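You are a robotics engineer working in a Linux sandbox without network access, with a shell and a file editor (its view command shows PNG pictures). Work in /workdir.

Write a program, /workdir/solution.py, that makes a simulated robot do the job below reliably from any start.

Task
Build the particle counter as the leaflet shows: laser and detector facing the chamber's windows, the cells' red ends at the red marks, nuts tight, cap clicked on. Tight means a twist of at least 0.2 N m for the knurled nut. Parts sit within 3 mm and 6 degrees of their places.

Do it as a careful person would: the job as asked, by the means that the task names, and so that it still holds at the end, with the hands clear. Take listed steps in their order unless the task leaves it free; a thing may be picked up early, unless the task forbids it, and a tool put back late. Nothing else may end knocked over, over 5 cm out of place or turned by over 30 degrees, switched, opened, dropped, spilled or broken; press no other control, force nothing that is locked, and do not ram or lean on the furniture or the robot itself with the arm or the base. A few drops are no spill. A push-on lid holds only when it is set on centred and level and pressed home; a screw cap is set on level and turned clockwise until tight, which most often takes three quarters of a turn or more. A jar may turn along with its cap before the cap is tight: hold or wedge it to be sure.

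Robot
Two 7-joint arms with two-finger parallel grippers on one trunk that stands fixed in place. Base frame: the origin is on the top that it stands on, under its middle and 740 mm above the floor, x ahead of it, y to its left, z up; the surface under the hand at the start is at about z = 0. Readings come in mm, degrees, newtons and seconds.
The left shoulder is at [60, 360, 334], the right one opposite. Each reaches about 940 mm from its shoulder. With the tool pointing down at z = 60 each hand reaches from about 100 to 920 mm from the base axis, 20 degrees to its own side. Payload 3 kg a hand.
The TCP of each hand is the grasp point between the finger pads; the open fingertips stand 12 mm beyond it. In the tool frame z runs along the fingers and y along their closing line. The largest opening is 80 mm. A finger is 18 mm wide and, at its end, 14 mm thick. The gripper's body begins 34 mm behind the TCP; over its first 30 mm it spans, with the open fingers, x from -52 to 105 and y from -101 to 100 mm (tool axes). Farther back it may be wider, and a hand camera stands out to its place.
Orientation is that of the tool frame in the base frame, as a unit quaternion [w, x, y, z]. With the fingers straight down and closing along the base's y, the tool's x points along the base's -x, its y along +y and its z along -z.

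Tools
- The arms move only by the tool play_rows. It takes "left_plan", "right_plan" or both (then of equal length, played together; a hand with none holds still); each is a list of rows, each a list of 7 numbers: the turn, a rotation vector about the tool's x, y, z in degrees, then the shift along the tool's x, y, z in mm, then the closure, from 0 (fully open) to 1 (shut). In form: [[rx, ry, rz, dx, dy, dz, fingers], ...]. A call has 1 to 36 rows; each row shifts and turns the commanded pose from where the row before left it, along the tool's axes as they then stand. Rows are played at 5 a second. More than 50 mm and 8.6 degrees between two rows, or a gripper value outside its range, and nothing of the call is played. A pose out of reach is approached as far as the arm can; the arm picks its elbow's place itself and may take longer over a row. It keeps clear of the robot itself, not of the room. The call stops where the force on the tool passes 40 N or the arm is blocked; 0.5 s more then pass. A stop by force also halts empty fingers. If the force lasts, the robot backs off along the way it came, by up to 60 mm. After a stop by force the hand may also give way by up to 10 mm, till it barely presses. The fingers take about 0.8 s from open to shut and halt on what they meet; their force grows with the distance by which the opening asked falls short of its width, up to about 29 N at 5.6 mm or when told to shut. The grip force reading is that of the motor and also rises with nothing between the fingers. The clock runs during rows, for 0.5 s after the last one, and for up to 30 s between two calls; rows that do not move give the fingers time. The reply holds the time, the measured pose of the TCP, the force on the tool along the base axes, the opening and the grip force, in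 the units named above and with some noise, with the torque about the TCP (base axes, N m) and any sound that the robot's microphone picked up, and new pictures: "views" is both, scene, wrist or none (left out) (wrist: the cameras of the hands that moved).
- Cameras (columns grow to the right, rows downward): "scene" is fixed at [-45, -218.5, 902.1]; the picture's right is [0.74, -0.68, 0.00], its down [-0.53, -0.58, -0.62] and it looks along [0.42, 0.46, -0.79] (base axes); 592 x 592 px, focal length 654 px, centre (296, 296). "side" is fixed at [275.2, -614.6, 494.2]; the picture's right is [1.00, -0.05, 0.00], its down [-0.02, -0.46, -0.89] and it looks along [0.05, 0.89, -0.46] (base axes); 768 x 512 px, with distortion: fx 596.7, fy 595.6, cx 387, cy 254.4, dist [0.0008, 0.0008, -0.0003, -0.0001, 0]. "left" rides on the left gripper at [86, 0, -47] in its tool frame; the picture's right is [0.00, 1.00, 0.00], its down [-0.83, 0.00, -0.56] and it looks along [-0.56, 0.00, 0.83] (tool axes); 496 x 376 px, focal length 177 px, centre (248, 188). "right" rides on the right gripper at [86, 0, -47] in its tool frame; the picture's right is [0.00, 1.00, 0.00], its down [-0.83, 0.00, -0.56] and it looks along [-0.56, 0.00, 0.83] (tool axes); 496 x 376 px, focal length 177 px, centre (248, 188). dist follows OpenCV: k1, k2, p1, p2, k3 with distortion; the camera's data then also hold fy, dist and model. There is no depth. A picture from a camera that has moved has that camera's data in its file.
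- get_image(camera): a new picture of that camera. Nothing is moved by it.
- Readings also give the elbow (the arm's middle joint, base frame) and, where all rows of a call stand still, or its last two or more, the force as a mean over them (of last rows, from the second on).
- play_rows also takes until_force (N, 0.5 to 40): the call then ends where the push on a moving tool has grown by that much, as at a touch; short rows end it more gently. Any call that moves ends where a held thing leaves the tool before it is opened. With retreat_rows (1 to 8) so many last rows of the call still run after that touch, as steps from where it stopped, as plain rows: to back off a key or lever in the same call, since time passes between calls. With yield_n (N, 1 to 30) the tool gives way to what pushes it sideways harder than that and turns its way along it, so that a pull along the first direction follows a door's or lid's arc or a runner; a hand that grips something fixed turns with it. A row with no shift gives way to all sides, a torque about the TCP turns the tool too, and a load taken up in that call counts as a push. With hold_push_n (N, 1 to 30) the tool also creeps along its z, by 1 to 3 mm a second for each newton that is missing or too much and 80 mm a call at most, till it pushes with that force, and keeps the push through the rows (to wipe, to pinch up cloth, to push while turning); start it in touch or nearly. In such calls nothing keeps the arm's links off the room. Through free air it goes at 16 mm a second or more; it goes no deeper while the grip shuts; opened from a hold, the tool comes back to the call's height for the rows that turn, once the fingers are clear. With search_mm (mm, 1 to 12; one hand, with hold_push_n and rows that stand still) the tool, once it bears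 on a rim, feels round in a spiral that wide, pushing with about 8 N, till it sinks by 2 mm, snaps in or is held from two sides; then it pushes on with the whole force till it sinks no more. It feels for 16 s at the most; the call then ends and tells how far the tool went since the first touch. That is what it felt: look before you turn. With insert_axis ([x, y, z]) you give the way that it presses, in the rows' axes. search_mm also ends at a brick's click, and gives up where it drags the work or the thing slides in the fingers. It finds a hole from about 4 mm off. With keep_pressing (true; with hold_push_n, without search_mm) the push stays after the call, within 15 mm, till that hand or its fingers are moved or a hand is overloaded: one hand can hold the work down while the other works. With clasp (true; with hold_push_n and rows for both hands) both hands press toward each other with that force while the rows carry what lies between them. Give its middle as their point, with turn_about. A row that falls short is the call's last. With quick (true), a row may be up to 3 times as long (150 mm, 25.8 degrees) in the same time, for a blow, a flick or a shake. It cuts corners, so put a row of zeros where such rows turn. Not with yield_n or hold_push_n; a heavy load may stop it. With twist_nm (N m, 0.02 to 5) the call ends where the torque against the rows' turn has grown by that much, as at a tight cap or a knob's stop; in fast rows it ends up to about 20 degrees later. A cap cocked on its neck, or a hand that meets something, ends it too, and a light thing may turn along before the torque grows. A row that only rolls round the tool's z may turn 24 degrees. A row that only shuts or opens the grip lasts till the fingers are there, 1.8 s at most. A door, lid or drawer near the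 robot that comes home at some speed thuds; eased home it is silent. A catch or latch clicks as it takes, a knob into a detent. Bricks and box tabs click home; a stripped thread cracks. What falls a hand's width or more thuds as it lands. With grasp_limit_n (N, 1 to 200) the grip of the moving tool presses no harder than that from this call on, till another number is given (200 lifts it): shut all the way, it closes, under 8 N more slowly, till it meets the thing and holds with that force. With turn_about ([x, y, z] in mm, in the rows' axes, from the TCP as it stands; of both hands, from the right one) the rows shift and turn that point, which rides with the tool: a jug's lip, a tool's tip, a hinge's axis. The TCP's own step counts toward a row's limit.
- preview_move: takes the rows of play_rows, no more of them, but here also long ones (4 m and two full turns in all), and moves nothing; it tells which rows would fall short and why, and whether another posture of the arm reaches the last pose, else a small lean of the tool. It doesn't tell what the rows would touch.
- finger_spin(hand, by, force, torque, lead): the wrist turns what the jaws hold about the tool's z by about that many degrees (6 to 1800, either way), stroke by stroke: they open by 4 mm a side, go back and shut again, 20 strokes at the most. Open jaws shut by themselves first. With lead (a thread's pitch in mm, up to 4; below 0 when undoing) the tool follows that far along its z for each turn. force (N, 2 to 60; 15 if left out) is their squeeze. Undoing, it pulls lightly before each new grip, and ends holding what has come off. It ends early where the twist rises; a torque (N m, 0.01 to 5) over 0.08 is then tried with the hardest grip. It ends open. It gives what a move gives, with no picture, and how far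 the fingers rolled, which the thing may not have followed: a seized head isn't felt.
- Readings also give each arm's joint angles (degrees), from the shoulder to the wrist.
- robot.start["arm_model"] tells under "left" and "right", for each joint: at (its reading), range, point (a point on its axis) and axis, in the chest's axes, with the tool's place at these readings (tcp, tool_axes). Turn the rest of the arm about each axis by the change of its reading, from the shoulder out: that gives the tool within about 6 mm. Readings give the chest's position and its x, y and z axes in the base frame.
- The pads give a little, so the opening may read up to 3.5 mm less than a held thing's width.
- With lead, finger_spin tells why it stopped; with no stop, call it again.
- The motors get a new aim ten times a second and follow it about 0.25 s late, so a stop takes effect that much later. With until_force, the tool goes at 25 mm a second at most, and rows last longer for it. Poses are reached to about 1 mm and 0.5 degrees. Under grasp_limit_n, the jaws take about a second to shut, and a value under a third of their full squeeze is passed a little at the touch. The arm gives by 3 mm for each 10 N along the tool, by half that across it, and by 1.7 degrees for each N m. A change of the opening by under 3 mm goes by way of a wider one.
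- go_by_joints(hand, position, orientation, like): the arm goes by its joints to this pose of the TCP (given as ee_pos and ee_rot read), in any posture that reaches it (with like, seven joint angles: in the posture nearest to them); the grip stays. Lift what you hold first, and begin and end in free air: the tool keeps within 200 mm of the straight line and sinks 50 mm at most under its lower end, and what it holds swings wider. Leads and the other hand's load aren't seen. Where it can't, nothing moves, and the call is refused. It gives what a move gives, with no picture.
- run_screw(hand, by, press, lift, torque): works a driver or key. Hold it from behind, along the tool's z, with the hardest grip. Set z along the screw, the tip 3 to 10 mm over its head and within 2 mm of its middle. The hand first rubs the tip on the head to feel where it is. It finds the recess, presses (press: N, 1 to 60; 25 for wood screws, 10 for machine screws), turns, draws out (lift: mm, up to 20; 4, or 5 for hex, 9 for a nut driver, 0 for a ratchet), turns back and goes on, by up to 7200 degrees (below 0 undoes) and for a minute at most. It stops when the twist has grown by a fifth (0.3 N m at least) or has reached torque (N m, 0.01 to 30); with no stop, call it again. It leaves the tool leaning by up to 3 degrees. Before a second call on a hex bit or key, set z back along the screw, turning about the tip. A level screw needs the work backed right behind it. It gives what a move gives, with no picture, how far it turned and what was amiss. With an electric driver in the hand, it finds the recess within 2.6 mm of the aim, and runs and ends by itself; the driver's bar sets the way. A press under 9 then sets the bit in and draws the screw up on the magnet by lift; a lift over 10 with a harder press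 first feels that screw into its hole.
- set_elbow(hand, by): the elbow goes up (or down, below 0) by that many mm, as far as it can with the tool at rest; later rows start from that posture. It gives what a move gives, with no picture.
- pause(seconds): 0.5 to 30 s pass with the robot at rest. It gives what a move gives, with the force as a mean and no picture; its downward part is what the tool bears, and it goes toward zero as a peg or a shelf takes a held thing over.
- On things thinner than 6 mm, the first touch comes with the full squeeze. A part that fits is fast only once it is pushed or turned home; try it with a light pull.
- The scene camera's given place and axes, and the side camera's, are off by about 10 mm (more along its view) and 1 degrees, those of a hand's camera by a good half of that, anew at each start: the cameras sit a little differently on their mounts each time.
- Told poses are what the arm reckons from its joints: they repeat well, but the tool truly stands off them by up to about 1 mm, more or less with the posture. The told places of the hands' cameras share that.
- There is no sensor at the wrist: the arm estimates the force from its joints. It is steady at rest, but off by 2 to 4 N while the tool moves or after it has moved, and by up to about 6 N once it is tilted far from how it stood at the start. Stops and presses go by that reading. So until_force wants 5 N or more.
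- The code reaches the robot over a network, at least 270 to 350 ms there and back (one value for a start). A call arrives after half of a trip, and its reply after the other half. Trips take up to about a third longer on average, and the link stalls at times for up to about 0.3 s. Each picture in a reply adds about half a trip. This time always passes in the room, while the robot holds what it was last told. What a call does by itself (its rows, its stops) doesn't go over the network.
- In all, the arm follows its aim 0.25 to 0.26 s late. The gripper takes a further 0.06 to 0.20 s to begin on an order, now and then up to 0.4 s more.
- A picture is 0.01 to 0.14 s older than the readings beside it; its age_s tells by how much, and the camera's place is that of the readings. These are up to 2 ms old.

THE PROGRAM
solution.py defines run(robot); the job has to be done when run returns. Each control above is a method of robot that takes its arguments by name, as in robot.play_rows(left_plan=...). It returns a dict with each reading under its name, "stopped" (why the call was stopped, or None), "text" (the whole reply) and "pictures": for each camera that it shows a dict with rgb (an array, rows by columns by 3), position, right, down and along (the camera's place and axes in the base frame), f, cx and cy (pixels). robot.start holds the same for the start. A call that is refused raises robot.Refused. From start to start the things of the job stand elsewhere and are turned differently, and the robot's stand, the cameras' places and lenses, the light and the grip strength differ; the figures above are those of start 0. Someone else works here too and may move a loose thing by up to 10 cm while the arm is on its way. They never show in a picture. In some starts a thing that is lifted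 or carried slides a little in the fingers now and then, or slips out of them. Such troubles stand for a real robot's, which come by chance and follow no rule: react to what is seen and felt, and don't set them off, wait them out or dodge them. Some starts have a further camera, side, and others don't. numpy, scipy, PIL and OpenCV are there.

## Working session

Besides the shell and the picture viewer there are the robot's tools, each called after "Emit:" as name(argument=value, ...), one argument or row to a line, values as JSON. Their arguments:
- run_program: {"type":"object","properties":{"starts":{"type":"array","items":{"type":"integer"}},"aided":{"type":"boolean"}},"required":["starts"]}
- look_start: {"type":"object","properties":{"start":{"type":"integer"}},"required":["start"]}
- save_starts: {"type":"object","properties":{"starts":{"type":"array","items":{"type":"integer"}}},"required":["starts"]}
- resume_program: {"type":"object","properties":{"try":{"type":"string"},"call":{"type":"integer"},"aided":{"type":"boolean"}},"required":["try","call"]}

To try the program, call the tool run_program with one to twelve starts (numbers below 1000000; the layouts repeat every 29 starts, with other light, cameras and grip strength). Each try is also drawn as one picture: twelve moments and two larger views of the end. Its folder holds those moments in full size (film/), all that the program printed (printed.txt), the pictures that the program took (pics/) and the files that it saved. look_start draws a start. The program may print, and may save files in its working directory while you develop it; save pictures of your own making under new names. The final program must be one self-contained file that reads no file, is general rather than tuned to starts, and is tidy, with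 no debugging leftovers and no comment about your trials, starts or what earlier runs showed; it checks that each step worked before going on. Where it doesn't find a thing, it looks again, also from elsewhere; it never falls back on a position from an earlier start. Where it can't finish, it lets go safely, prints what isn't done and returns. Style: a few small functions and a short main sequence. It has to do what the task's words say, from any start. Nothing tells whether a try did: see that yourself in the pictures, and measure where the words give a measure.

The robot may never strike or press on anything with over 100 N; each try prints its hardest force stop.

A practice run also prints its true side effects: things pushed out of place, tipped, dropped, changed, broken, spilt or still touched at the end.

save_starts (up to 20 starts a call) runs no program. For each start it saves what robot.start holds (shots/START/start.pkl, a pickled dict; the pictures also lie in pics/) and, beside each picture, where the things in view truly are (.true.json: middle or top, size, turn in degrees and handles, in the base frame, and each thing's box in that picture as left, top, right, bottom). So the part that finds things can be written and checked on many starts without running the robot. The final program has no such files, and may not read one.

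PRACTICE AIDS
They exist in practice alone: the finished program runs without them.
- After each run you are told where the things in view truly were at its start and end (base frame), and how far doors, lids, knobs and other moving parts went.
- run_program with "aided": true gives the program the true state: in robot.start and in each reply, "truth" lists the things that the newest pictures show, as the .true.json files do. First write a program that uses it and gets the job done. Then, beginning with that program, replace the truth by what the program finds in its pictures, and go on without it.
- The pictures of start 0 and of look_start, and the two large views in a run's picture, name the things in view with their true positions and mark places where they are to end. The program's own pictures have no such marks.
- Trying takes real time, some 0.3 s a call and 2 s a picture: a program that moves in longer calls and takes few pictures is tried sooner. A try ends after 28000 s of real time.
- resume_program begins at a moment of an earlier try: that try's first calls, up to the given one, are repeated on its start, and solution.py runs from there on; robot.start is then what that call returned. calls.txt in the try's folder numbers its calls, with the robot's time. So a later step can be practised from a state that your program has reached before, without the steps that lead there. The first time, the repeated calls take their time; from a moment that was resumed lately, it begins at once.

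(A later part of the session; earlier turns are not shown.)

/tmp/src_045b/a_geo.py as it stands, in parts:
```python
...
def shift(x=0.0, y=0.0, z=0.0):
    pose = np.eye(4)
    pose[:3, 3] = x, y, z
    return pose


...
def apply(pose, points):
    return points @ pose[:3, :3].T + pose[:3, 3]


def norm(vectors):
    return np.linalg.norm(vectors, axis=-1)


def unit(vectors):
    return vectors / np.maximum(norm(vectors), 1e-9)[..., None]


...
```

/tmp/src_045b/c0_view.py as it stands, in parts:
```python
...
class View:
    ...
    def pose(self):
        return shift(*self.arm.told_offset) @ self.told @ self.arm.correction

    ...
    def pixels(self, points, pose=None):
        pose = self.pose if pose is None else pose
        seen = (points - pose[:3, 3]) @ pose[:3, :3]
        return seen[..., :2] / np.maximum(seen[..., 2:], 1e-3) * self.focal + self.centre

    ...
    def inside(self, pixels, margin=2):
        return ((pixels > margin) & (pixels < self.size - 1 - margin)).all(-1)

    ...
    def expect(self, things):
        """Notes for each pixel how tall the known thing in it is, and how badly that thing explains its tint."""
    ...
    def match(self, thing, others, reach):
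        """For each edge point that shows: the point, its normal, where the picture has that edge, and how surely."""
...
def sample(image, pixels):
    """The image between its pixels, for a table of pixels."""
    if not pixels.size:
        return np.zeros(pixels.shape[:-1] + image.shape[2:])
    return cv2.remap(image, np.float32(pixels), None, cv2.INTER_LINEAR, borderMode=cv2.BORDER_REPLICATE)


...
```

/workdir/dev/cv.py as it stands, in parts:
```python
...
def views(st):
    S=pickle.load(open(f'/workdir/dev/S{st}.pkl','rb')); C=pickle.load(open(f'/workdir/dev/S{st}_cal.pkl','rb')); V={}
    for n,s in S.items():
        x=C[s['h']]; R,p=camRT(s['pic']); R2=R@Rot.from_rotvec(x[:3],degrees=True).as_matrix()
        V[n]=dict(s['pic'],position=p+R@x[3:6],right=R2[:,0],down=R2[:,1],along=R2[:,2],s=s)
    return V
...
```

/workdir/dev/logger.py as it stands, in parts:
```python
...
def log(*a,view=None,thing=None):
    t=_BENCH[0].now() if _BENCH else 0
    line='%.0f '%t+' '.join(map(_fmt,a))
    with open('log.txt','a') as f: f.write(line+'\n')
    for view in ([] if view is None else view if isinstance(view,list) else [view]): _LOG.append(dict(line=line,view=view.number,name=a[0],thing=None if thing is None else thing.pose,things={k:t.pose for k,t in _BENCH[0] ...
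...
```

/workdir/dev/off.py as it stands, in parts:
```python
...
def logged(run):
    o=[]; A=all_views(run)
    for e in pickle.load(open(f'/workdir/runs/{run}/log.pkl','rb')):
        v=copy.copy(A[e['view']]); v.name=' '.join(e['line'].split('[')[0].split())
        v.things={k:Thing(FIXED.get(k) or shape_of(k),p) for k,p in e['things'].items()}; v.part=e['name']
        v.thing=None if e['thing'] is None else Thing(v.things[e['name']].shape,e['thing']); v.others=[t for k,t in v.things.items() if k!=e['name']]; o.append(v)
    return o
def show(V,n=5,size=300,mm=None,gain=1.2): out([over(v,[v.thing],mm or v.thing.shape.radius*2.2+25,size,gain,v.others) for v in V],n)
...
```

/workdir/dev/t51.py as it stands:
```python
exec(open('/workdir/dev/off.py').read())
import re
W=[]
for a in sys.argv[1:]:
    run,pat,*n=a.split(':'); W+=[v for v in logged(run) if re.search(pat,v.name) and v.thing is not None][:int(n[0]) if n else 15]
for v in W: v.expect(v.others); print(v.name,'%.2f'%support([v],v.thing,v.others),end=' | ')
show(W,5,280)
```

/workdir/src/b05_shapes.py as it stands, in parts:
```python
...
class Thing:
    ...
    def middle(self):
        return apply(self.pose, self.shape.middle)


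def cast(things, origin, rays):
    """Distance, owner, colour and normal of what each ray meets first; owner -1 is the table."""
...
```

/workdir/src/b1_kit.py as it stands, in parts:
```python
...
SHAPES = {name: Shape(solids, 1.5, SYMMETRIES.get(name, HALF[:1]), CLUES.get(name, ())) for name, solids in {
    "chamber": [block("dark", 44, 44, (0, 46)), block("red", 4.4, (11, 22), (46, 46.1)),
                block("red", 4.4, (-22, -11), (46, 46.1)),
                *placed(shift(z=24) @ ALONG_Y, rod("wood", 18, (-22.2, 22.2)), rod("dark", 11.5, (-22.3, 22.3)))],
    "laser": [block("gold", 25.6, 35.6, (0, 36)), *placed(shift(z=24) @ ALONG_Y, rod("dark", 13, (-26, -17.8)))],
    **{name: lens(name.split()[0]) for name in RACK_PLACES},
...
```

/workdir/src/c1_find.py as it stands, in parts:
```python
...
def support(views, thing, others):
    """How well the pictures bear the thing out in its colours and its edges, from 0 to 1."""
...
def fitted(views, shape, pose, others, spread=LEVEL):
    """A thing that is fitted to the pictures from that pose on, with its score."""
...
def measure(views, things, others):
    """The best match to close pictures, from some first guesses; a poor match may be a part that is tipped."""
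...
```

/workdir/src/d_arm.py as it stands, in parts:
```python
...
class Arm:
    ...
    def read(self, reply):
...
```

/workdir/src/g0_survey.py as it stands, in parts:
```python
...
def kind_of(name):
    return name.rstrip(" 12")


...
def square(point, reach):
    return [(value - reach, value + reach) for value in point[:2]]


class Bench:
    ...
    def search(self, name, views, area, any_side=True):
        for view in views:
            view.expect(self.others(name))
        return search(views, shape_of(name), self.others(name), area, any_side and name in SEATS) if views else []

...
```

Emit:
run_program(
  starts=[112,113,119,116,117,118],
)

```text
start 112: the program ran to its end; ended at 1503 s after 682 calls; force stops 0; side effects: none; picture: runs/046_start112/film.png
truly, at the start (base frame, mm): focusing lens middle [312.0, 297.0, 31.0], turned -74.0 degrees; aperture plate middle [327.0, 245.0, 31.0], turned -74.0 degrees; shaping lens middle [341.0, 193.0, 31.0], turned -74.0 degrees; beam stop middle [305.0, 323.0, 31.0], turned -74.0 degrees; collecting lens middle [334.0, 219.0, 31.0], turned -74.0 degrees; detector plate middle [320.0, 271.0, 31.0], turned -74.0 degrees; laser module middle [329.0, 430.0, 18.0], turned -61.0 degrees; sheath sleeve middle [418.0, 157.0, 12.0], turned -9.0 degrees; sample jet middle [185.0, -121.0, 20.0], turned -42.0 degrees; exhaust capsule middle [427.0, -260.0, 28.0], turned 134.0 degrees; air pump middle [177.0, -49.0, 22.0], turned 98.0 degrees; battery cell middle [315.0, -300.0, 16.0], turned -94.0 degrees; battery cell middle [283.0, -404.0, 9.0], turned -31.0 degrees; spacer sleeve middle [483.0, -243.0, 7.0], turned 87.0 degrees; spacer sleeve middle [189.0, -273.0, 7.0], turned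 9.0 degrees; display board middle [450.0, -359.0, 7.0], turned -91.0 degrees
truly, at the end (base frame, mm): focusing lens middle [420.0, 28.0, 29.0], turned -91.0 degrees; aperture plate middle [420.0, 6.0, 29.0], turned -90.0 degrees; shaping lens middle [420.0, -16.0, 29.0], turned -90.0 degrees; beam stop middle [420.0, -106.0, 29.0], turned -90.0 degrees; collecting lens middle [420.0, -132.0, 29.0], turned -89.0 degrees; detector plate middle [420.0, -162.0, 29.0], turned -89.0 degrees; laser module middle [420.0, 64.0, 26.0], turned -90.0 degrees; scattering chamber middle [420.0, -60.0, 31.0], turned -90.0 degrees; sheath sleeve middle [421.0, -60.0, 54.0], turned -23.0 degrees; sample jet middle [421.0, -60.0, 71.0], turned -13.0 degrees; exhaust capsule middle [327.0, -52.0, 36.0], turned 119.0 degrees; air pump middle [327.0, -10.0, 30.0], turned -90.0 degrees; battery cell middle [309.0, 57.0, 17.0], turned -90.0 degrees; battery cell middle [345.0, 56.0, 17.0], turned -90.0 degrees; spacer sleeve middle [327.0, -102.0, 15.0], turned 117.0 degrees; spacer sleeve middle [327.0, -178.0, 15.0], turned -80.0 degrees
real 1161 s, cpu 169 s

start 113: the program ran to its end; ended at 1593 s after 779 calls; force stops 0; side effects: none; picture: runs/046_start113/film.png
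truly, at the start (base frame, mm): focusing lens middle [299.0, 347.0, 31.0], turned -94.0 degrees; aperture plate middle [296.0, 293.0, 31.0], turned -94.0 degrees; shaping lens middle [293.0, 239.0, 31.0], turned -94.0 degrees; beam stop middle [301.0, 374.0, 31.0], turned -94.0 degrees; collecting lens middle [294.0, 266.0, 31.0], turned -94.0 degrees; detector plate middle [298.0, 320.0, 31.0], turned -94.0 degrees; laser module middle [221.0, -8.0, 18.0], turned -121.0 degrees; scattering chamber middle [127.0, 208.0, 23.0], turned 100.0 degrees; sheath sleeve middle [426.0, 459.0, 12.0], turned -117.0 degrees; sample jet middle [217.0, -138.0, 20.0], turned -121.0 degrees; exhaust capsule middle [160.0, 50.0, 28.0], turned 106.0 degrees; air pump middle [354.0, -315.0, 22.0], turned -32.0 degrees; battery cell middle [416.0, -219.0, 9.0], turned 168.0 degrees; battery cell middle [254.0, -362.0, 9.0], turned -61.0 degrees; spacer sleeve middle [273.0, -180.0, 7.0], turned -141.0 degrees; spacer sleeve middle [374.0, 204.0, 7.0], turned -86.0 degrees
truly, at the end (base frame, mm): focusing lens middle [420.0, 78.0, 29.0], turned -90.0 degrees; aperture plate middle [420.0, 56.0, 29.0], turned -90.0 degrees; shaping lens middle [420.0, 34.0, 29.0], turned 90.0 degrees; beam stop middle [420.0, -56.0, 29.0], turned -89.0 degrees; collecting lens middle [420.0, -82.0, 29.0], turned -89.0 degrees; detector plate middle [420.0, -112.0, 29.0], turned -89.0 degrees; laser module middle [420.0, 114.0, 26.0], turned -90.0 degrees; scattering chamber middle [420.0, -10.0, 31.0], turned 90.0 degrees; sheath sleeve middle [421.0, -10.0, 54.0], turned -178.0 degrees; sample jet middle [421.0, -10.0, 71.0], turned -92.0 degrees; exhaust capsule middle [327.0, -2.0, 36.0],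 turned 93.0 degrees; air pump middle [327.0, 40.0, 30.0], turned -90.0 degrees; battery cell middle [345.0, 106.0, 17.0], turned -90.0 degrees; battery cell middle [309.0, 106.0, 17.0], turned -90.0 degrees; spacer sleeve middle [327.0, -128.0, 15.0], turned -96.0 degrees; spacer sleeve middle [327.0, -52.0, 15.0], turned -42.0 degrees
real 1163 s, cpu 163 s

start 119: the program ran to its end; ended at 1613 s after 680 calls; force stops 0; side effects: none; picture: runs/046_start119/film.png
truly, at the start (base frame, mm): focusing lens middle [362.0, 697.0, 31.0], turned -85.0 degrees; aperture plate middle [366.0, 643.0, 31.0], turned -85.0 degrees; shaping lens middle [370.0, 589.0, 31.0], turned -85.0 degrees; beam stop middle [359.0, 724.0, 31.0], turned -85.0 degrees; collecting lens middle [368.0, 616.0, 31.0], turned -85.0 degrees; detector plate middle [364.0, 670.0, 31.0], turned -85.0 degrees; laser module middle [242.0, 545.0, 18.0], turned 123.0 degrees; scattering chamber middle [226.0, 670.0, 23.0], turned 12.0 degrees; sheath sleeve middle [467.0, 704.0, 12.0], turned 81.0 degrees; sample jet middle [301.0, 162.0, 20.0], turned -88.0 degrees; exhaust capsule middle [95.0, 545.0, 28.0], turned 131.0 degrees; air pump middle [341.0, 112.0, 22.0], turned 44.0 degrees; battery cell middle [113.0, 20.0, 9.0], turned 109.0 degrees; battery cell middle [320.0, 30.0, 9.0], turned 89.0 degrees; spacer sleeve middle [163.0, 56.0, 7.0], turned 150.0 degrees; spacer sleeve middle [262.0, 359.0, 7.0], turned -141.0 degrees
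truly, at the end (base frame, mm): focusing lens middle [420.0, 429.0, 29.0], turned -90.0 degrees; aperture plate middle [420.0, 407.0, 29.0], turned -90.0 degrees; shaping lens middle [420.0, 384.0, 29.0], turned -90.0 degrees; beam stop middle [420.0, 294.0, 29.0], turned 91.0 degrees; collecting lens middle [420.0, 268.0, 29.0], turned 90.0 degrees; detector plate middle [420.0, 238.0, 29.0], turned -90.0 degrees; laser module middle [420.0, 464.0, 26.0], turned -90.0 degrees; scattering chamber middle [420.0, 339.0, 31.0], turned -90.0 degrees; sheath sleeve middle [420.0, 340.0, 54.0], turned -2.0 degrees; sample jet middle [420.0, 340.0, 71.0], turned -99.0 degrees; exhaust capsule middle [327.0, 348.0, 36.0], turned 71.0 degrees; air pump middle [327.0, 390.0, 30.0], turned -90.0 degrees; battery cell middle [308.0, 456.0, 17.0], turned -90.0 degrees; battery cell middle [345.0, 456.0, 17.0], turned -90.0 degrees; spacer sleeve middle [327.0, 222.0, 15.0], turned 136.0 degrees; spacer sleeve middle [327.0, 298.0, 15.0], turned -171.0 degrees
real 1266 s, cpu 210 s

start 116: the program ran to its end; ended at 1648 s after 720 calls; force stops 0; side effects: none; picture: runs/046_start116/film.png
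truly, at the start (base frame, mm): focusing lens middle [341.0, 579.0, 31.0], turned -82.0 degrees; aperture plate middle [349.0, 526.0, 31.0], turned -82.0 degrees; shaping lens middle [356.0, 472.0, 31.0], turned -82.0 degrees; beam stop middle [338.0, 606.0, 31.0], turned -82.0 degrees; collecting lens middle [353.0, 499.0, 31.0], turned -82.0 degrees; detector plate middle [345.0, 552.0, 31.0], turned -82.0 degrees; laser module middle [488.0, 589.0, 18.0], turned 145.0 degrees; scattering chamber middle [125.0, 551.0, 23.0], turned 26.0 degrees; sheath sleeve middle [501.0, 674.0, 12.0], turned -43.0 degrees; sample jet middle [341.0, 254.0, 28.0], turned -42.0 degrees; exhaust capsule middle [488.0, 243.0, 28.0], turned 124.0 degrees; air pump middle [567.0, -57.0, 22.0], turned -84.0 degrees; battery cell middle [275.0, 56.0, 9.0], turned 161.0 degrees; battery cell middle [294.0, -32.0, 16.0], turned 105.0 degrees; spacer sleeve middle [204.0, 249.0, 7.0], turned -121.0 degrees; spacer sleeve middle [430.0, 451.0, 7.0], turned 162.0 degrees
truly, at the end (base frame, mm): focusing lens middle [420.0, 328.0, 29.0], turned 90.0 degrees; aperture plate middle [420.0, 306.0, 29.0], turned 90.0 degrees; shaping lens middle [420.0, 284.0, 29.0], turned 90.0 degrees; beam stop middle [420.0, 194.0, 29.0], turned -90.0 degrees; collecting lens middle [420.0, 168.0, 29.0], turned 91.0 degrees; detector plate middle [420.0, 138.0, 29.0], turned -89.0 degrees; laser module middle [420.0, 364.0, 26.0], turned -90.0 degrees; scattering chamber middle [420.0, 239.0, 31.0], turned -90.0 degrees; sheath sleeve middle [420.0, 240.0, 54.0], turned -133.0 degrees; sample jet middle [420.0, 240.0, 71.0], turned 3.0 degrees; exhaust capsule middle [327.0, 248.0, 36.0], turned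 153.0 degrees; air pump middle [327.0, 290.0, 30.0], turned -90.0 degrees; battery cell middle [346.0, 357.0, 17.0], turned -90.0 degrees; battery cell middle [309.0, 357.0, 17.0], turned -90.0 degrees; spacer sleeve middle [327.0, 198.0, 15.0], turned -136.0 degrees; spacer sleeve middle [327.0, 122.0, 15.0], turned 72.0 degrees
real 1238 s, cpu 197 s

start 117: the program ran to its end; ended at 1732 s after 818 calls; force stops 0; side effects: none; picture: runs/046_start117/film.png
truly, at the start (base frame, mm): focusing lens middle [357.0, 592.0, 31.0], turned -100.0 degrees; aperture plate middle [347.0, 539.0, 31.0], turned -100.0 degrees; shaping lens middle [338.0, 486.0, 31.0], turned -100.0 degrees; beam stop middle [362.0, 619.0, 31.0], turned -100.0 degrees; collecting lens middle [343.0, 512.0, 31.0], turned -100.0 degrees; detector plate middle [352.0, 566.0, 31.0], turned -100.0 degrees; laser module middle [147.0, 553.0, 18.0], turned 123.0 degrees; scattering chamber middle [263.0, 698.0, 23.0], turned -64.0 degrees; sheath sleeve middle [494.0, 518.0, 12.0], turned -45.0 degrees; sample jet middle [367.0, 132.0, 28.0], turned -106.0 degrees; exhaust capsule middle [197.0, 256.0, 28.0], turned -103.0 degrees; air pump middle [537.0, -17.0, 22.0], turned 116.0 degrees; battery cell middle [113.0, 116.0, 9.0], turned 90.0 degrees; battery cell middle [361.0, 36.0, 9.0], turned -156.0 degrees; spacer sleeve middle [428.0, 30.0, 7.0], turned 14.0 degrees; spacer sleeve middle [463.0, 95.0, 7.0], turned 55.0 degrees
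truly, at the end (base frame, mm): focusing lens middle [420.0, 328.0, 29.0], turned -90.0 degrees; aperture plate middle [420.0, 306.0, 29.0], turned -90.0 degrees; shaping lens middle [420.0, 284.0, 29.0], turned 90.0 degrees; beam stop middle [420.0, 194.0, 29.0], turned 90.0 degrees; collecting lens middle [420.0, 168.0, 29.0], turned 91.0 degrees; detector plate middle [420.0, 138.0, 29.0], turned -90.0 degrees; laser module middle [420.0, 364.0, 26.0], turned -90.0 degrees; scattering chamber middle [420.0, 239.0, 31.0], turned 90.0 degrees; sheath sleeve middle [420.0, 239.0, 54.0], turned -30.0 degrees; sample jet middle [420.0, 239.0, 71.0], turned -166.0 degrees; exhaust capsule middle [327.0, 248.0, 36.0], turned -104.0 degrees; air pump middle [327.0, 290.0, 30.0], turned -90.0 degrees; battery cell middle [345.0, 357.0, 17.0], turned -90.0 degrees; battery cell middle [309.0, 356.0, 17.0], turned -90.0 degrees; spacer sleeve middle [327.0, 122.0, 15.0], turned 28.0 degrees; spacer sleeve middle [327.0, 198.0, 15.0], turned 70.0 degrees
real 1243 s, cpu 188 s

start 118: the program ran to its end; ended at 2080 s after 797 calls; force stops 0; side effects: none; picture: runs/046_start118/film.png
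truly, at the start (base frame, mm): focusing lens middle [398.0, 377.0, 31.0], turned -97.0 degrees; aperture plate middle [391.0, 324.0, 31.0], turned -97.0 degrees; shaping lens middle [384.0, 270.0, 31.0], turned -97.0 degrees; beam stop middle [401.0, 404.0, 31.0], turned -97.0 degrees; collecting lens middle [387.0, 297.0, 31.0], turned -97.0 degrees; detector plate middle [394.0, 351.0, 31.0], turned -97.0 degrees; laser module middle [221.0, 240.0, 18.0], turned -33.0 degrees; scattering chamber middle [221.0, 367.0, 23.0], turned -19.0 degrees; sheath sleeve middle [477.0, 259.0, 12.0], turned -52.0 degrees; sample jet middle [276.0, 372.0, 20.0], turned 120.0 degrees; exhaust capsule middle [355.0, 14.0, 36.0], turned -179.0 degrees; air pump middle [413.0, -177.0, 22.0], turned -67.0 degrees; battery cell middle [275.0, -328.0, 9.0], turned 144.0 degrees; battery cell middle [372.0, -239.0, 9.0], turned 32.0 degrees; spacer sleeve middle [490.0, -31.0, 7.0], turned -139.0 degrees; spacer sleeve middle [276.0, -129.0, 7.0], turned -57.0 degrees
truly, at the end (base frame, mm): focusing lens middle [420.0, 128.0, 29.0], turned -90.0 degrees; aperture plate middle [420.0, 106.0, 29.0], turned -90.0 degrees; shaping lens middle [420.0, 85.0, 29.0], turned -90.0 degrees; beam stop middle [420.0, -6.0, 29.0], turned -90.0 degrees; collecting lens middle [420.0, -32.0, 29.0], turned -91.0 degrees; detector plate middle [420.0, -62.0, 29.0], turned -91.0 degrees; laser module middle [420.0, 164.0, 26.0], turned -90.0 degrees; scattering chamber middle [420.0, 39.0, 31.0], turned -90.0 degrees; sheath sleeve middle [420.0, 39.0, 54.0], turned -22.0 degrees; sample jet middle [420.0, 39.0, 71.0], turned 135.0 degrees; exhaust capsule middle [327.0, 48.0, 36.0], turned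 -104.0 degrees; air pump middle [327.0, 90.0, 30.0], turned -90.0 degrees; battery cell middle [309.0, 157.0, 17.0], turned -90.0 degrees; battery cell middle [345.0, 157.0, 17.0], turned -90.0 degrees; spacer sleeve middle [327.0, -78.0, 15.0], turned -153.0 degrees; spacer sleeve middle [327.0, -2.0, 15.0], turned 44.0 degrees
Not done: nut 1, nut 2 (the nut 1 does not get to its place).
real 1850 s, cpu 457 s
```

```bash
cd /workdir; dev/E runs/046_* | cut -c1-700 | head -40; grep -n "board DONE" runs/046_start118/log.txt; awk '/capsule DONE/{f=1} f' runs/046_start118/log.txt | cut -c1-170 | head -90
```

```text
== runs/046_start112 refused 0

== runs/046_start113 refused 1
451 sleeve pressed None [-0.6 2.5 1.6|658 spacer 2 pressed sank [-0.6 0.5 -0.3|
== runs/046_start116 refused 0
300 laser pressed sank [-0.4 0.4 0.4|829 board TROUBLE Lost board|
== runs/046_start117 refused 0
792 pump SLID|
== runs/046_start118 refused 1
756 nut 1 TROUBLE Lost nut 1|812 nut 1 no plan|915 nut 1 TROUBLE Lost nut 1|934 nut 1 no plan|1036 nut 1 pressed sank [0.3 -1.9 -6.9|1040 nut 1 TROUBLE Lost nut 1|1061 nut 1 no plan|1129 nut 1 TROUBLE Lost nut 1|1146 nut 1 no plan|1222 nut 1 TROUBLE Lost nut 1|1782 nut 1 TROUBLE Lost nut 1|1807 nut 1 TROUBLE Lost nut 1|1832 nut 1 TROUBLE Lost nut 1|1858 nut 1 TROUBLE Lost nut 1|1883 nut 1 TROUBLE Lost nut 1|1908 nut 1 TROUBLE Lost nut 1|1933 nut 1 TROUBLE Lost nut 1|1958 nut 1 TROUBLE Lost nut 1|1983 nut 1 TROUBLE Lost nut 1|2007 nut 1 TROUBLE Lost nut 1|2031 nut 1 TROUBLE Lost nut 1|2056 nut 1 TROUBLE Lost nut 1|
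== runs/046_start119 refused 3
362 STOPPED left [-30.0 5.0 -9.0 156.0 3.0 19.0 -127.0|362 purple lens not in the hand -34.00|362 purple lens TROUBLE Lost purple lens|424 purple lens pressed sank [0.1 -2.0 -3.6|478 sleeve not in the hand -26.00|478 sleeve TROUBLE Lost sleeve|523 sleeve pressed sank [0.4 0.3 -0.6|576 cap TROUBLE Lost cap|600 cap end -0.01 True|669 cell 2 no plan|921 pump SLID|
208:742 board DONE install
678 capsule DONE install
678 pump plan left 0.04 0.23 0.31
684 pump seen 0.60 [0.2 -0.0 -0.0 -0.0 -0.0 -0.3]
688 pump left down None [0.3 0.1 0.3 0.2 0.0 0.0] slant -1.00
690 pump shut 0.00 [0.4 0.0 0.2 0.0 -0.0 0.0] [-0.2 0.7 -0.2]
692 pump lifted None 0.00
697 pump in hand 0.39 0.50 0.50 [-1.3 0.0 0.5 -0.0 -0.0 -0.0]
697 pump seat [-0.2 0.0 0.0] slant -1.00
702 pump lowered F [-0.0 -0.4 0.3] [-0.7 1.2 -0.7] 
707 pump seen 0.42 [-0.4 0.4 -0.0 -0.0 -0.0 -0.4]
707 pump DONE install
707 board plan right 0.33 0.23 2.42
720 board seen 0.53 [0.6 0.5 -0.0 0.0 0.0 -0.2]
724 board right down None [0.4 -0.8 -0.2 0.2 -0.0 -0.1] slant -1.00
725 board shut -0.70 [0.4 -0.6 -0.3 -0.0 0.0 -0.1] [0.3 0.0 1.9]
727 board lifted None -0.70
733 board in hand 0.38 0.40 0.41 [-0.4 0.0 -0.2 -0.1 0.2 0.1]
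733 board seat [-0.0 0.3 0.0] slant -1.00
738 board lowered F [0.8 0.4 -0.1] [-0.9 2.0 2.0] 
742 board seen 0.48 [0.9 0.8 -0.0 -0.0 0.0 -0.0]
742 board DONE install
742 nut 1 plan left 0.01 0.49 0.37
756 nut 1 seen -0.26 [-0.0 0.0 0.0 0.0 0.0 -0.0]
756 nut 1 TROUBLE Lost nut 1
774 nut 1 located -0.27 [216.0 -53.7 7.1] [0.2 -0.0 1.0]
812 nut 1 located 0.63 [237.7 20.4 13.0] [-0.0 0.1 -1.0]
812 nut 1 no plan
812 nut 1 no plan
812 nut 1 no plan
812 nut 1 no plan
812 nut 1 no plan
812 nut 1 no plan
812 nut 1 no plan
812 nut 1 no plan
812 nut 1 no plan
812 nut 1 no plan
812 nut 1 no plan
812 nut 1 no plan
812 nut 1 no plan
812 nut 1 no plan
812 nut 1 no plan
812 nut 1 no plan
812 nut 1 no plan
812 nut 1 plan left 0.79 3.38 5.51
851 nut 1 seen 0.40 [0.0 0.0 -0.0 0.1 -0.3 -0.3]
855 nut 1 left down None [0.3 0.4 -0.2 0.3 -0.1 0.1] slant -0.83
856 nut 1 shut -1.00 [0.2 0.3 -0.2 0.3 -0.1 0.1] [-1.4 0.2 -0.3]
858 nut 1 lifted None -1.00
867 nut 1 in hand 0.08 0.13 0.27 [-1.7 -0.0 1.0 -0.0 6.0 0.0]
872 nut 1 lowered F [-0.4 0.1 -0.4] [-0.9 0.6 -0.1] 
876 nut 1 seen 0.34 [-0.0 -0.4 -0.6 0.7 0.0 -0.0]
876 nut 1 plan right 0.28 8.20 3.48
888 nut 1 seen 0.31 [0.0 -0.4 0.2 -2.0 -0.0 0.0]
891 nut 1 right down None [-0.1 -0.7 -0.2 0.3 0.3 -0.0] slant -0.57
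893 nut 1 shut -1.00 [0.3 -0.5 0.4 0.0 0.4 0.2] [0.2 0.8 0.2]
895 nut 1 lifted None -1.00
906 nut 1 in hand 0.18 0.21 0.27 [2.0 0.0 -1.8 -0.0 2.3 0.0]
906 nut 1 seat [-0.2 0.0 0.0] slant -0.82
912 nut 1 lowered F [0.8 0.0 -2.9] [0.2 1.7 1.8] 
915 nut 1 seen 0.07 [-0.5 -0.4 0.0 -0.0 -0.0 0.5]
915 nut 1 TROUBLE Lost nut 1
934 nut 1 located 0.65 [327.2 -2.2 32.3] [-0.0 0.0 -1.0]
934 nut 1 no plan
934 nut 1 no plan
934 nut 1 no plan
934 nut 1 no plan
934 nut 1 no plan
934 nut 1 no plan
934 nut 1 no plan
934 nut 1 no plan
934 nut 1 no plan
934 nut 1 no plan
934 nut 1 no plan
934 nut 1 no plan
934 nut 1 no plan
934 nut 1 no plan
934 nut 1 no plan
934 nut 1 no plan
934 nut 1 no plan
934 nut 1 no plan
934 nut 1 plan left 0.97 6.42 4.71
980 nut 1 seen 0.58 [0.9 0.4 0.0 -0.0 0.0 -0.0]
983 nut 1 left down None [0.0 0.1 -0.2 0.0 -0.1 -0.1] slant -0.82
985 nut 1 shut -1.00 [-0.1 0.1 -0.4 0.1 -0.1 -0.1] [0.1 0.5 0.0]
986 nut 1 lifted None -1.00
996 nut 1 in hand 0.32 0.55 0.55 [0.4 -0.0 0.5 0.0 -0.0 -0.0]
1001 nut 1 lowered None [-0.3 -0.3 -4.2] [-1.6 3.0 1.5] 
1005 nut 1 seen 0.38 [-0.0 -0.2 14.7 -178.2 0.0 0.0]
1005 nut 1 plan left 0.16 5.55 2.44
1011 nut 1 seen 0.37 [0.0 -0.1 0.1 0.8 -0.0 0.0]
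```

```bash
cd /workdir && grep "nut" runs/046_start118/log.txt | grep -v "no plan" | awk '$1<700 || $1>1005' | cut -c1-130 | head -70; rm -f v/s.png; python dev/t51.py "046_start118:nut 1 (located|seen|in hand):25" >/dev/null
```

```text
113 nut 1 surveyed 0.70 [217.1 -54.3 7.1] 1.00
113 nut 2 surveyed 0.65 [185.8 -133.0 7.1] 1.00
1011 nut 1 seen 0.37 [0.0 -0.1 0.1 0.8 -0.0 0.0]
1014 nut 1 left down None [0.0 -0.4 -0.7 0.1 -0.2 0.1] slant -0.57
1016 nut 1 shut -1.00 [0.1 -0.3 -0.7 0.1 -0.2 0.1] [-1.3 0.7 0.9]
1018 nut 1 lifted None -1.00
1026 nut 1 in hand 0.02 0.35 0.35 [2.4 -0.0 -0.1 -0.0 0.0 0.0]
1026 nut 1 seat [-0.0 0.1 0.0] slant -0.82
1031 nut 1 lowered F [-0.2 -0.1 4.5] [-0.3 2.0 -0.7] 
1036 nut 1 pressed it sank and bears again, or is held from [0.3 -1.9 -6.9] [-1.0 1.3 1.2] 
1040 nut 1 seen 0.03 [1.0 0.9 -0.0 0.0 0.0 -0.4]
1040 nut 1 TROUBLE Lost nut 1
1061 nut 1 located 0.65 [326.7 -2.2 32.2] [-0.0 0.0 -1.0]
1061 nut 1 plan right 0.97 5.05 4.49
1104 nut 1 seen 0.53 [0.3 0.2 0.0 0.0 -0.1 0.3]
1107 nut 1 right down None [-0.2 -0.7 0.7 -0.0 0.1 -0.2] slant -0.82
1109 nut 1 shut -0.60 [-0.2 -0.5 0.8 -0.0 0.1 -0.2] [-1.9 1.9 2.6]
1110 nut 1 lifted None -0.60
1119 nut 1 in hand 0.37 0.48 0.50 [0.4 0.1 0.1 0.1 -1.8 -0.1]
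1125 nut 1 lowered F [0.6 -0.2 -3.2] [-1.5 1.4 3.6] 
1129 nut 1 seen 0.06 [0.0 -4.8 -0.1 -78.6 0.0 -0.0]
1129 nut 1 TROUBLE Lost nut 1
1146 nut 1 located 0.64 [435.4 -209.7 12.5] [-0.1 0.5 -0.8]
1146 nut 1 plan left 0 1.63 1.29
1187 nut 1 seen 0.56 [0.1 0.9 0.6 -0.1 0.6 0.1]
1191 nut 1 left down None [0.5 0.0 -0.7 -0.1 -0.1 0.2] slant -0.86
1192 nut 1 shut -0.60 [0.4 0.2 -0.4 0.0 -0.1 -0.3] [-1.0 1.3 -0.2]
1194 nut 1 lifted None -0.60
1201 nut 1 in hand 0.29 0.32 0.33 [0.2 -0.1 -0.4 0.0 0.0 0.0]
1206 nut 1 lowered F [0.0 -0.6 -0.2] [0.1 -0.4 -0.3] 
1210 nut 1 seen 0.26 [-0.3 -0.0 -1.4 -0.0 1.8 -0.0]
1210 nut 1 plan left 0.16 5.43 2.25
1222 nut 1 seen -0.01 [8.9 -0.0 8.1 0.0 -90.7 -0.0]
1222 nut 1 TROUBLE Lost nut 1
1245 nut 1 located 0.51 [425.3 -209.3 7.4] [0.1 0.9 0.5]
1245 nut 1 plan left 0.16 1.42 1.90
1260 nut 1 seen 0.46 [-0.6 -8.0 13.3 -117.7 7.4 -0.1]
1260 nut 1 plan right 0.22 1.94 1.74
1275 nut 1 seen 0.47 [0.4 8.2 13.6 118.0 -2.3 0.0]
1275 nut 1 plan left 0.16 1.40 1.90
1289 nut 1 seen 0.43 [-0.5 0.8 -1.3 0.0 1.1 -0.3]
1292 nut 1 left down None [0.8 0.9 -1.1 -0.1 -0.2 -0.1] slant -0.91
1294 nut 1 shut -0.60 [0.9 0.8 -1.1 -0.1 -0.2 -0.1] [-0.1 0.9 -0.6]
1296 nut 1 lifted None -0.60
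1302 nut 1 in hand 0.07 0.12 0.13 [-5.5 -0.1 4.6 -0.0 -0.0 -0.0]
1302 nut 1 seat [-0.1 -0.2 0.0] slant -0.82
1307 nut 1 lowered F [0.8 -1.4 1.5] [0.8 -0.3 0.7] 
1311 nut 1 seen 0.34 [2.2 -0.9 0.0 0.0 -0.0 0.5]
1311 nut 1 DONE install
1311 nut 1 turn left 28.00 7.33 [0.2 1.0]
1318 nut 1 thread 0.16 30.61
1782 nut 1 thread -0.11 25.65
1782 nut 1 TROUBLE Lost nut 1
1800 nut 1 located 0.64 [314.4 -21.2 36.9] [0.0 1.0 0.1]
1800 nut 1 turn left 28.00 7.28 [0.2 1.0]
1807 nut 1 thread -0.10 25.52
1807 nut 1 TROUBLE Lost nut 1
1826 nut 1 located 0.63 [314.4 -21.3 36.6] [0.4 0.9 0.0]
1826 nut 1 turn left 28.00 7.28 [0.2 1.0]
1832 nut 1 thread -0.10 26.00
1832 nut 1 TROUBLE Lost nut 1
1851 nut 1 located 0.61 [314.5 -21.3 36.6] [0.4 0.9 0.0]
1851 nut 1 turn left 28.00 7.28 [0.2 1.0]
1858 nut 1 thread -0.07 31.55
1858 nut 1 TROUBLE Lost nut 1
1876 nut 1 located 0.60 [314.7 -21.3 36.4] [-0.4 0.9 0.1]
1876 nut 1 turn left 28.00 7.28 [0.2 1.0]
1883 nut 1 thread -0.11 26.01
1883 nut 1 TROUBLE Lost nut 1
1901 nut 1 located 0.60 [314.5 -21.4 36.4] [-0.4 0.9 0.1]
```

View /workdir/v/s.png

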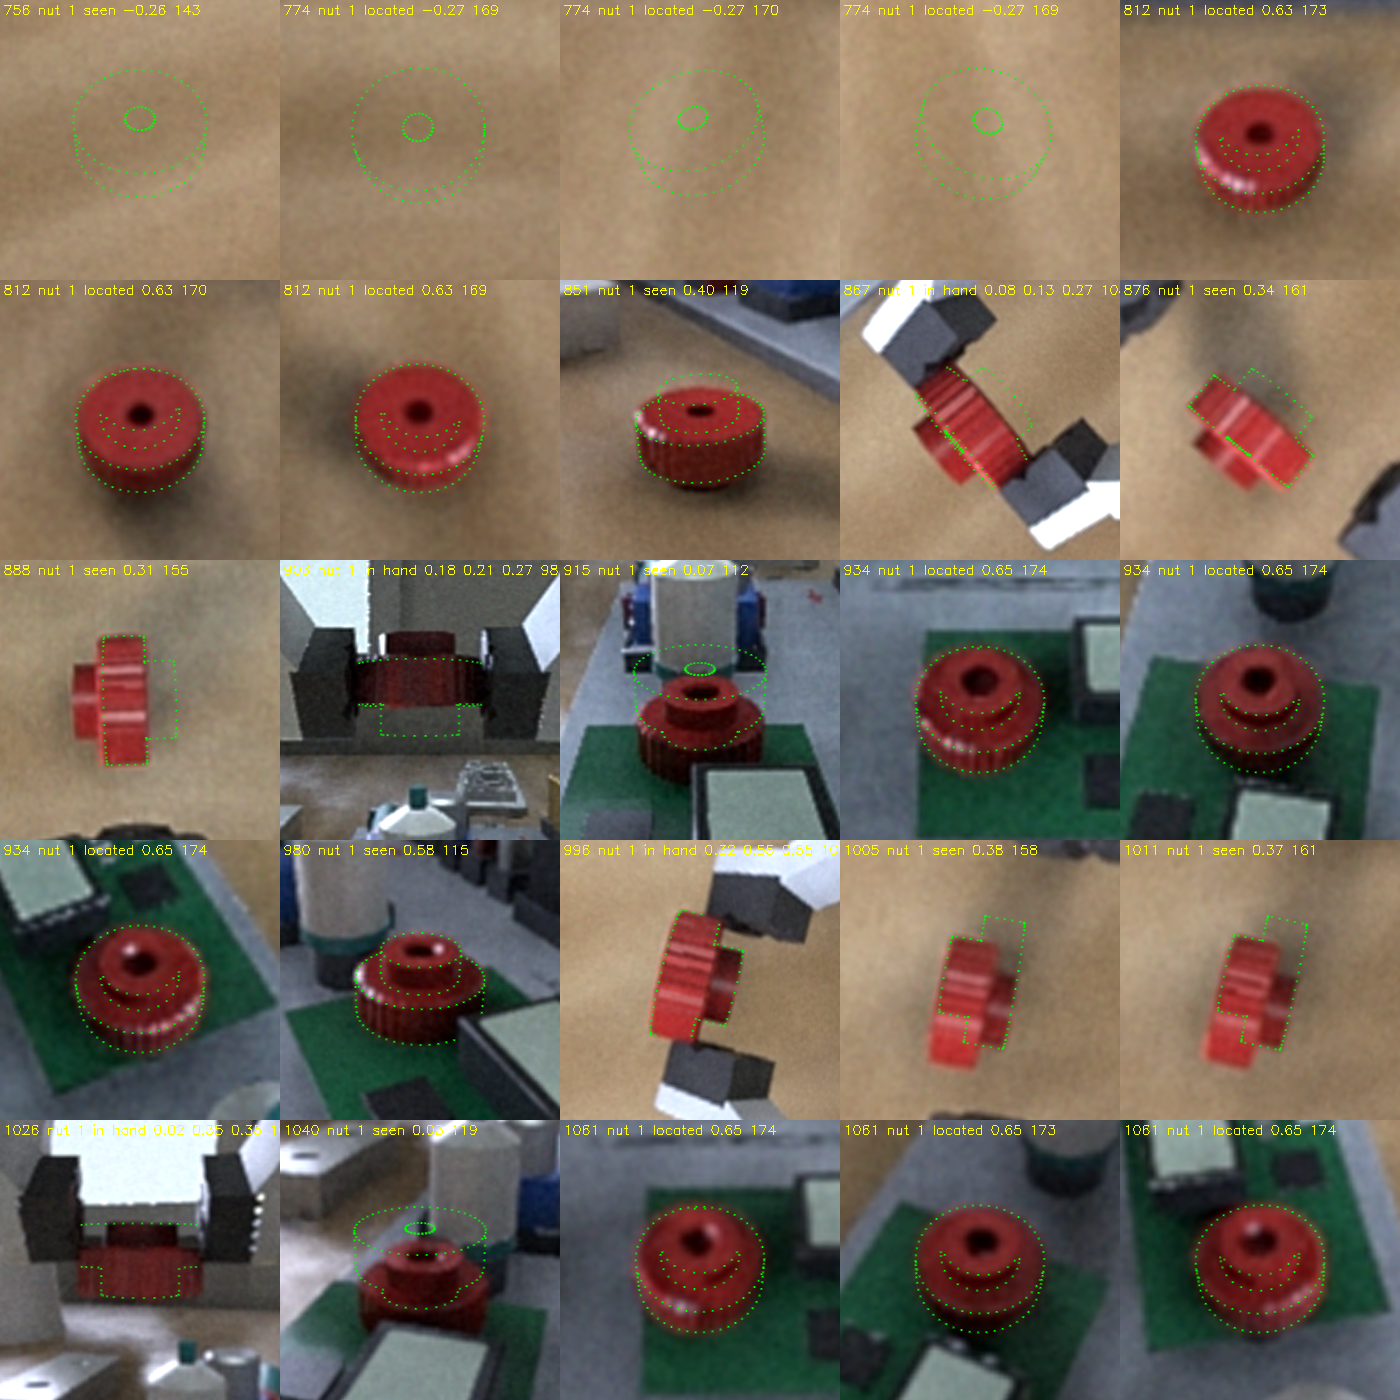

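```bash
cd /workdir && cat > dev/t71.py <<'E'
exec(open('/workdir/dev/off.py').read())
import re
A=logged('046_start118')
W=[v for v in A if v.name.startswith('812 nut 1 located')]
oth=W[0].others
for v in W: v.expect(oth)
def d(t): return '%.2f %s %s'%(t.score,t.middle.round(1),t.pose[Z,:3].round(1))
sh=SHAPES['nut']
print('up',d(fitted(W,sh,shift(237.7,20.4),oth)))
print('up loose',d(fitted(W,sh,shift(237.7,20.4),oth,(5,5,5,10,10,10))))
print('log',d(fitted(W,sh,W[0].thing.pose,oth)))
for pt in [(237.7,20.4),(230,25),(245,10)]:
    S=search(W,sh,oth,square(pt,45)); print([d(t) for t in S[:3]], '->',d(measure(W,S[:1],oth)))
V=[v for v in A if re.search('nut 1 (seen|in hand|located|thread)',v.name) and 1100<float(v.name.split()[0])<1810]
for v in V: v.expect(v.others)
show(V,6,230)
E
rm -f v/s.png; python dev/t71.py
```

```text
up 0.66 [237.9  20.2   7.1] [ 0. -0.  1.]
up loose 0.67 [238.1  20.    7.3] [ 0.1 -0.   1. ]
log 0.64 [237.7  20.4  13. ] [-0.   0.1 -1. ]
['0.46 [236.2  22.9  10.5] [-0.1  1.  -0.2]', '0.30 [239.5  16.9  13.3] [ 0.  1. -0.]', '0.29 [236.1  20.4  13.3] [0. 1. 0.]'] -> 0.46 [236.2  22.8  10.5] [-0.1  1.  -0.2]
['0.45 [238.9  15.9  11.2] [-0.1  1.  -0.1]', '0.28 [237.9  22.9  13.3] [ 0.  1. -0.]'] -> 0.43 [239.   16.   11.2] [-0.1  1.  -0.1]
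['0.45 [238.9  15.9  11.2] [-0.1  1.  -0.1]', '0.28 [237.9  22.9  13.3] [ 0.  1. -0.]'] -> 0.43 [239.   16.   11.2] [-0.1  1.  -0.1]
```

View /workdir/v/s.png

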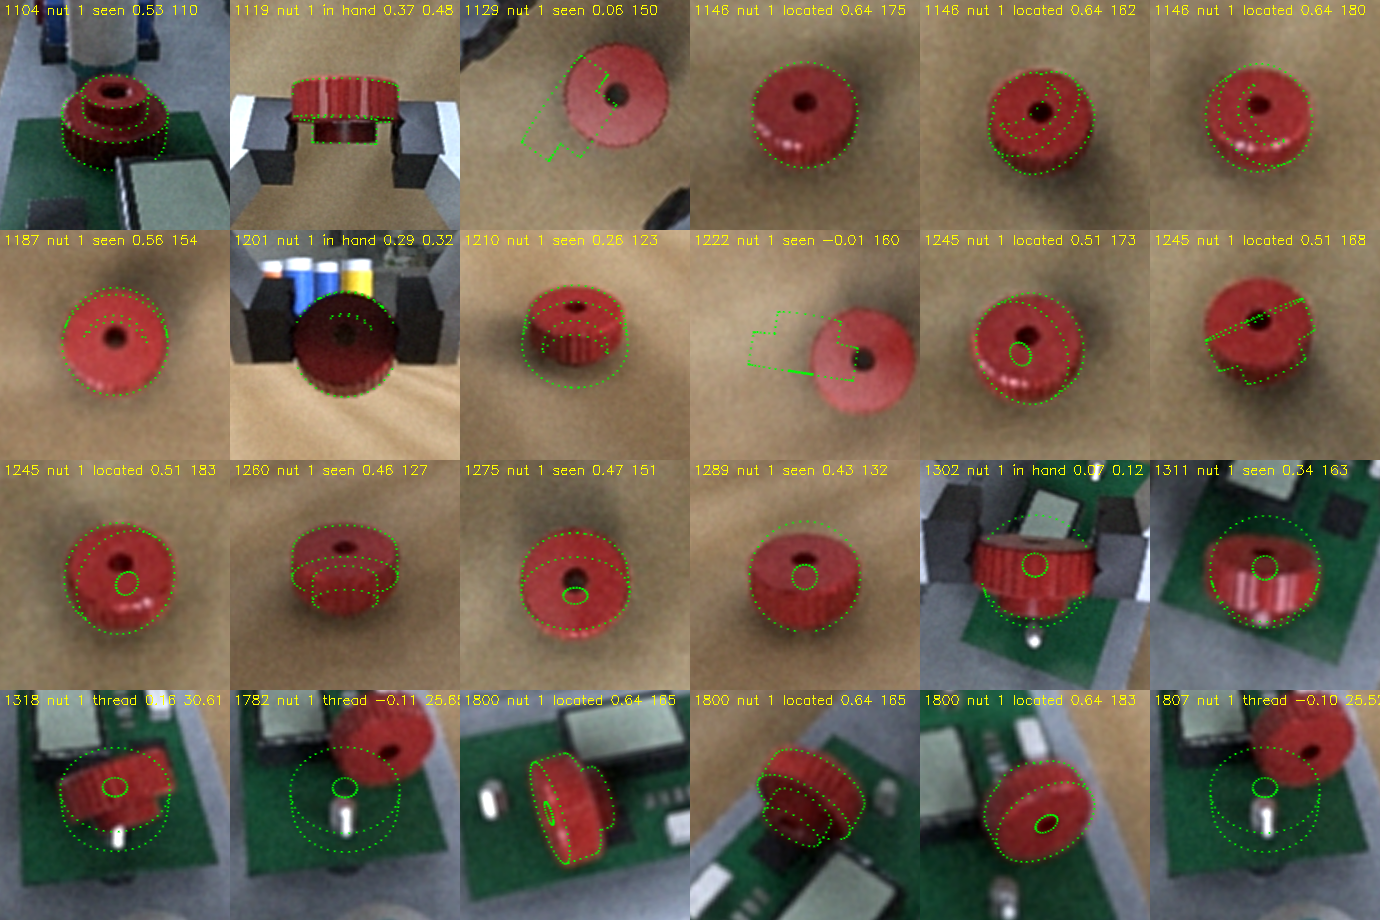

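```bash
cd /workdir && python - <<'E'
import glob,re,numpy as np
for f in sorted(glob.glob('runs/03[4-9]_*/log.txt')+glob.glob('runs/04*/log.txt')):
    L=open(f).read().split('\n')
    for i,l in enumerate(L):
        m=re.match(r'(\d+) (.*) seen (\S+) \[(.*)\]',l)
        if m:
            v=np.array(m[4].split(),float)
            if np.linalg.norm(v[3:])>30 and 'TROUBLE' not in L[i+1]:
                prev=[x for x in L[:i] if ' '+m[2]+' ' in x and ('located' in x or 'surveyed' in x or 'lowered' in x or 'seen' in x)][-1:]
                print(f[5:8]+f[14:-8],m[1],m[2],m[3],int(np.linalg.norm(v[3:])),'<-',re.sub(r'\[.*','',prev[0]).replace(m[2],'') if prev else '')
E
cat > dev/t72.py <<'E'
exec(open('/workdir/dev/off.py').read())
import multiprocessing as mp
TR={'nut':[shift(z=14.1)@np.diag([.5,1,1,1])],'sleeve':[shift(z=22.8)@np.diag([.65,1,1,1])],'spacer':[shift(z=14)@np.diag([.42,1,1,1])]}
G=np.array([[(x,y,0) for y in(-1,0,1)] for x in(0,-13,13)],float)
def con(v,t,tell,oth):
    P=t.pose@tell; px=v.pixels(apply(P,G)); eye=v.pose[:3,3]-P[:3,3]; f=unit(eye)@P[:3,Z]
    if f<.2 or not v.inside(px).all() or v.cast([t,*oth],px.reshape(-1,2))[1].any(): return None
    on,*b=sample(v.tints,px).mean(1)*(1,1,.4); d=np.mean(b,0)-on; return norm(d),f,norm(eye)
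def one(run):
    o=[]
    for v in logged(run):
        k=kind_of(v.part)
        if k in TR and v.thing is not None and any(w in v.name for w in('seen','located','thread')) and v.thing.pose[Z,Z]>.98 and float(support([v.expect(v.others) or v],v.thing,v.others))>.25:
            c=con(v,v.thing,TR[k][0],v.others)
            if c: o.append((k+(' thread' if 'thread' in v.name else ' high' if v.thing.pose[Z,3]>15 else ''),run+' '+v.name,*c))
    return o
runs=[f.split('/')[-2] for f in sorted(glob.glob('runs/04[0125]*/views.pkl'))]
with mp.Pool() as p: O=sum(p.map(one,runs,1),[])
for name in sorted({o[0] for o in O}):
    c=np.array([o[2:] for o in O if o[0]==name]); print(name,len(c),np.percentile(c[:,0],[0,5,25,50,95,100]).round(2),'f',np.percentile(c[:,1],[0,50,100]).round(1))
E
time python dev/t72.py; nproc
```

```text
045126 389 chamber -0.04 87 <- 352  located 0.63 
045126 641 chamber -0.07 177 <- 596  located 0.60 
045126 650 chamber -0.07 179 <- 641  seen -0.07 
046118 1005 nut 1 0.38 178 <- 1001  lowered None 
046118 1260 nut 1 0.46 117 <- 1245  located 0.51 
046118 1275 nut 1 0.47 118 <- 1260  seen 0.46 
nut 40 [0.23 0.26 0.32 0.38 0.6  0.75] f [0.5 0.8 0.9]
nut high 40 [0.24 0.28 0.32 0.39 0.58 0.65] f [0.5 0.8 0.9]
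nut thread 104 [0.18 0.24 0.27 0.3  0.49 0.58] f [0.7 0.8 0.8]
sleeve 35 [0.3  0.32 0.38 0.5  0.68 0.8 ] f [0.6 0.8 0.9]
sleeve high 21 [0.2  0.29 0.44 0.56 0.7  0.72] f [0.6 0.8 0.9]
spacer 50 [0.19 0.22 0.26 0.28 0.38 0.44] f [0.4 0.8 0.9]
2
real	0m30.280s
user	0m49.612s
sys	0m6.530s
```

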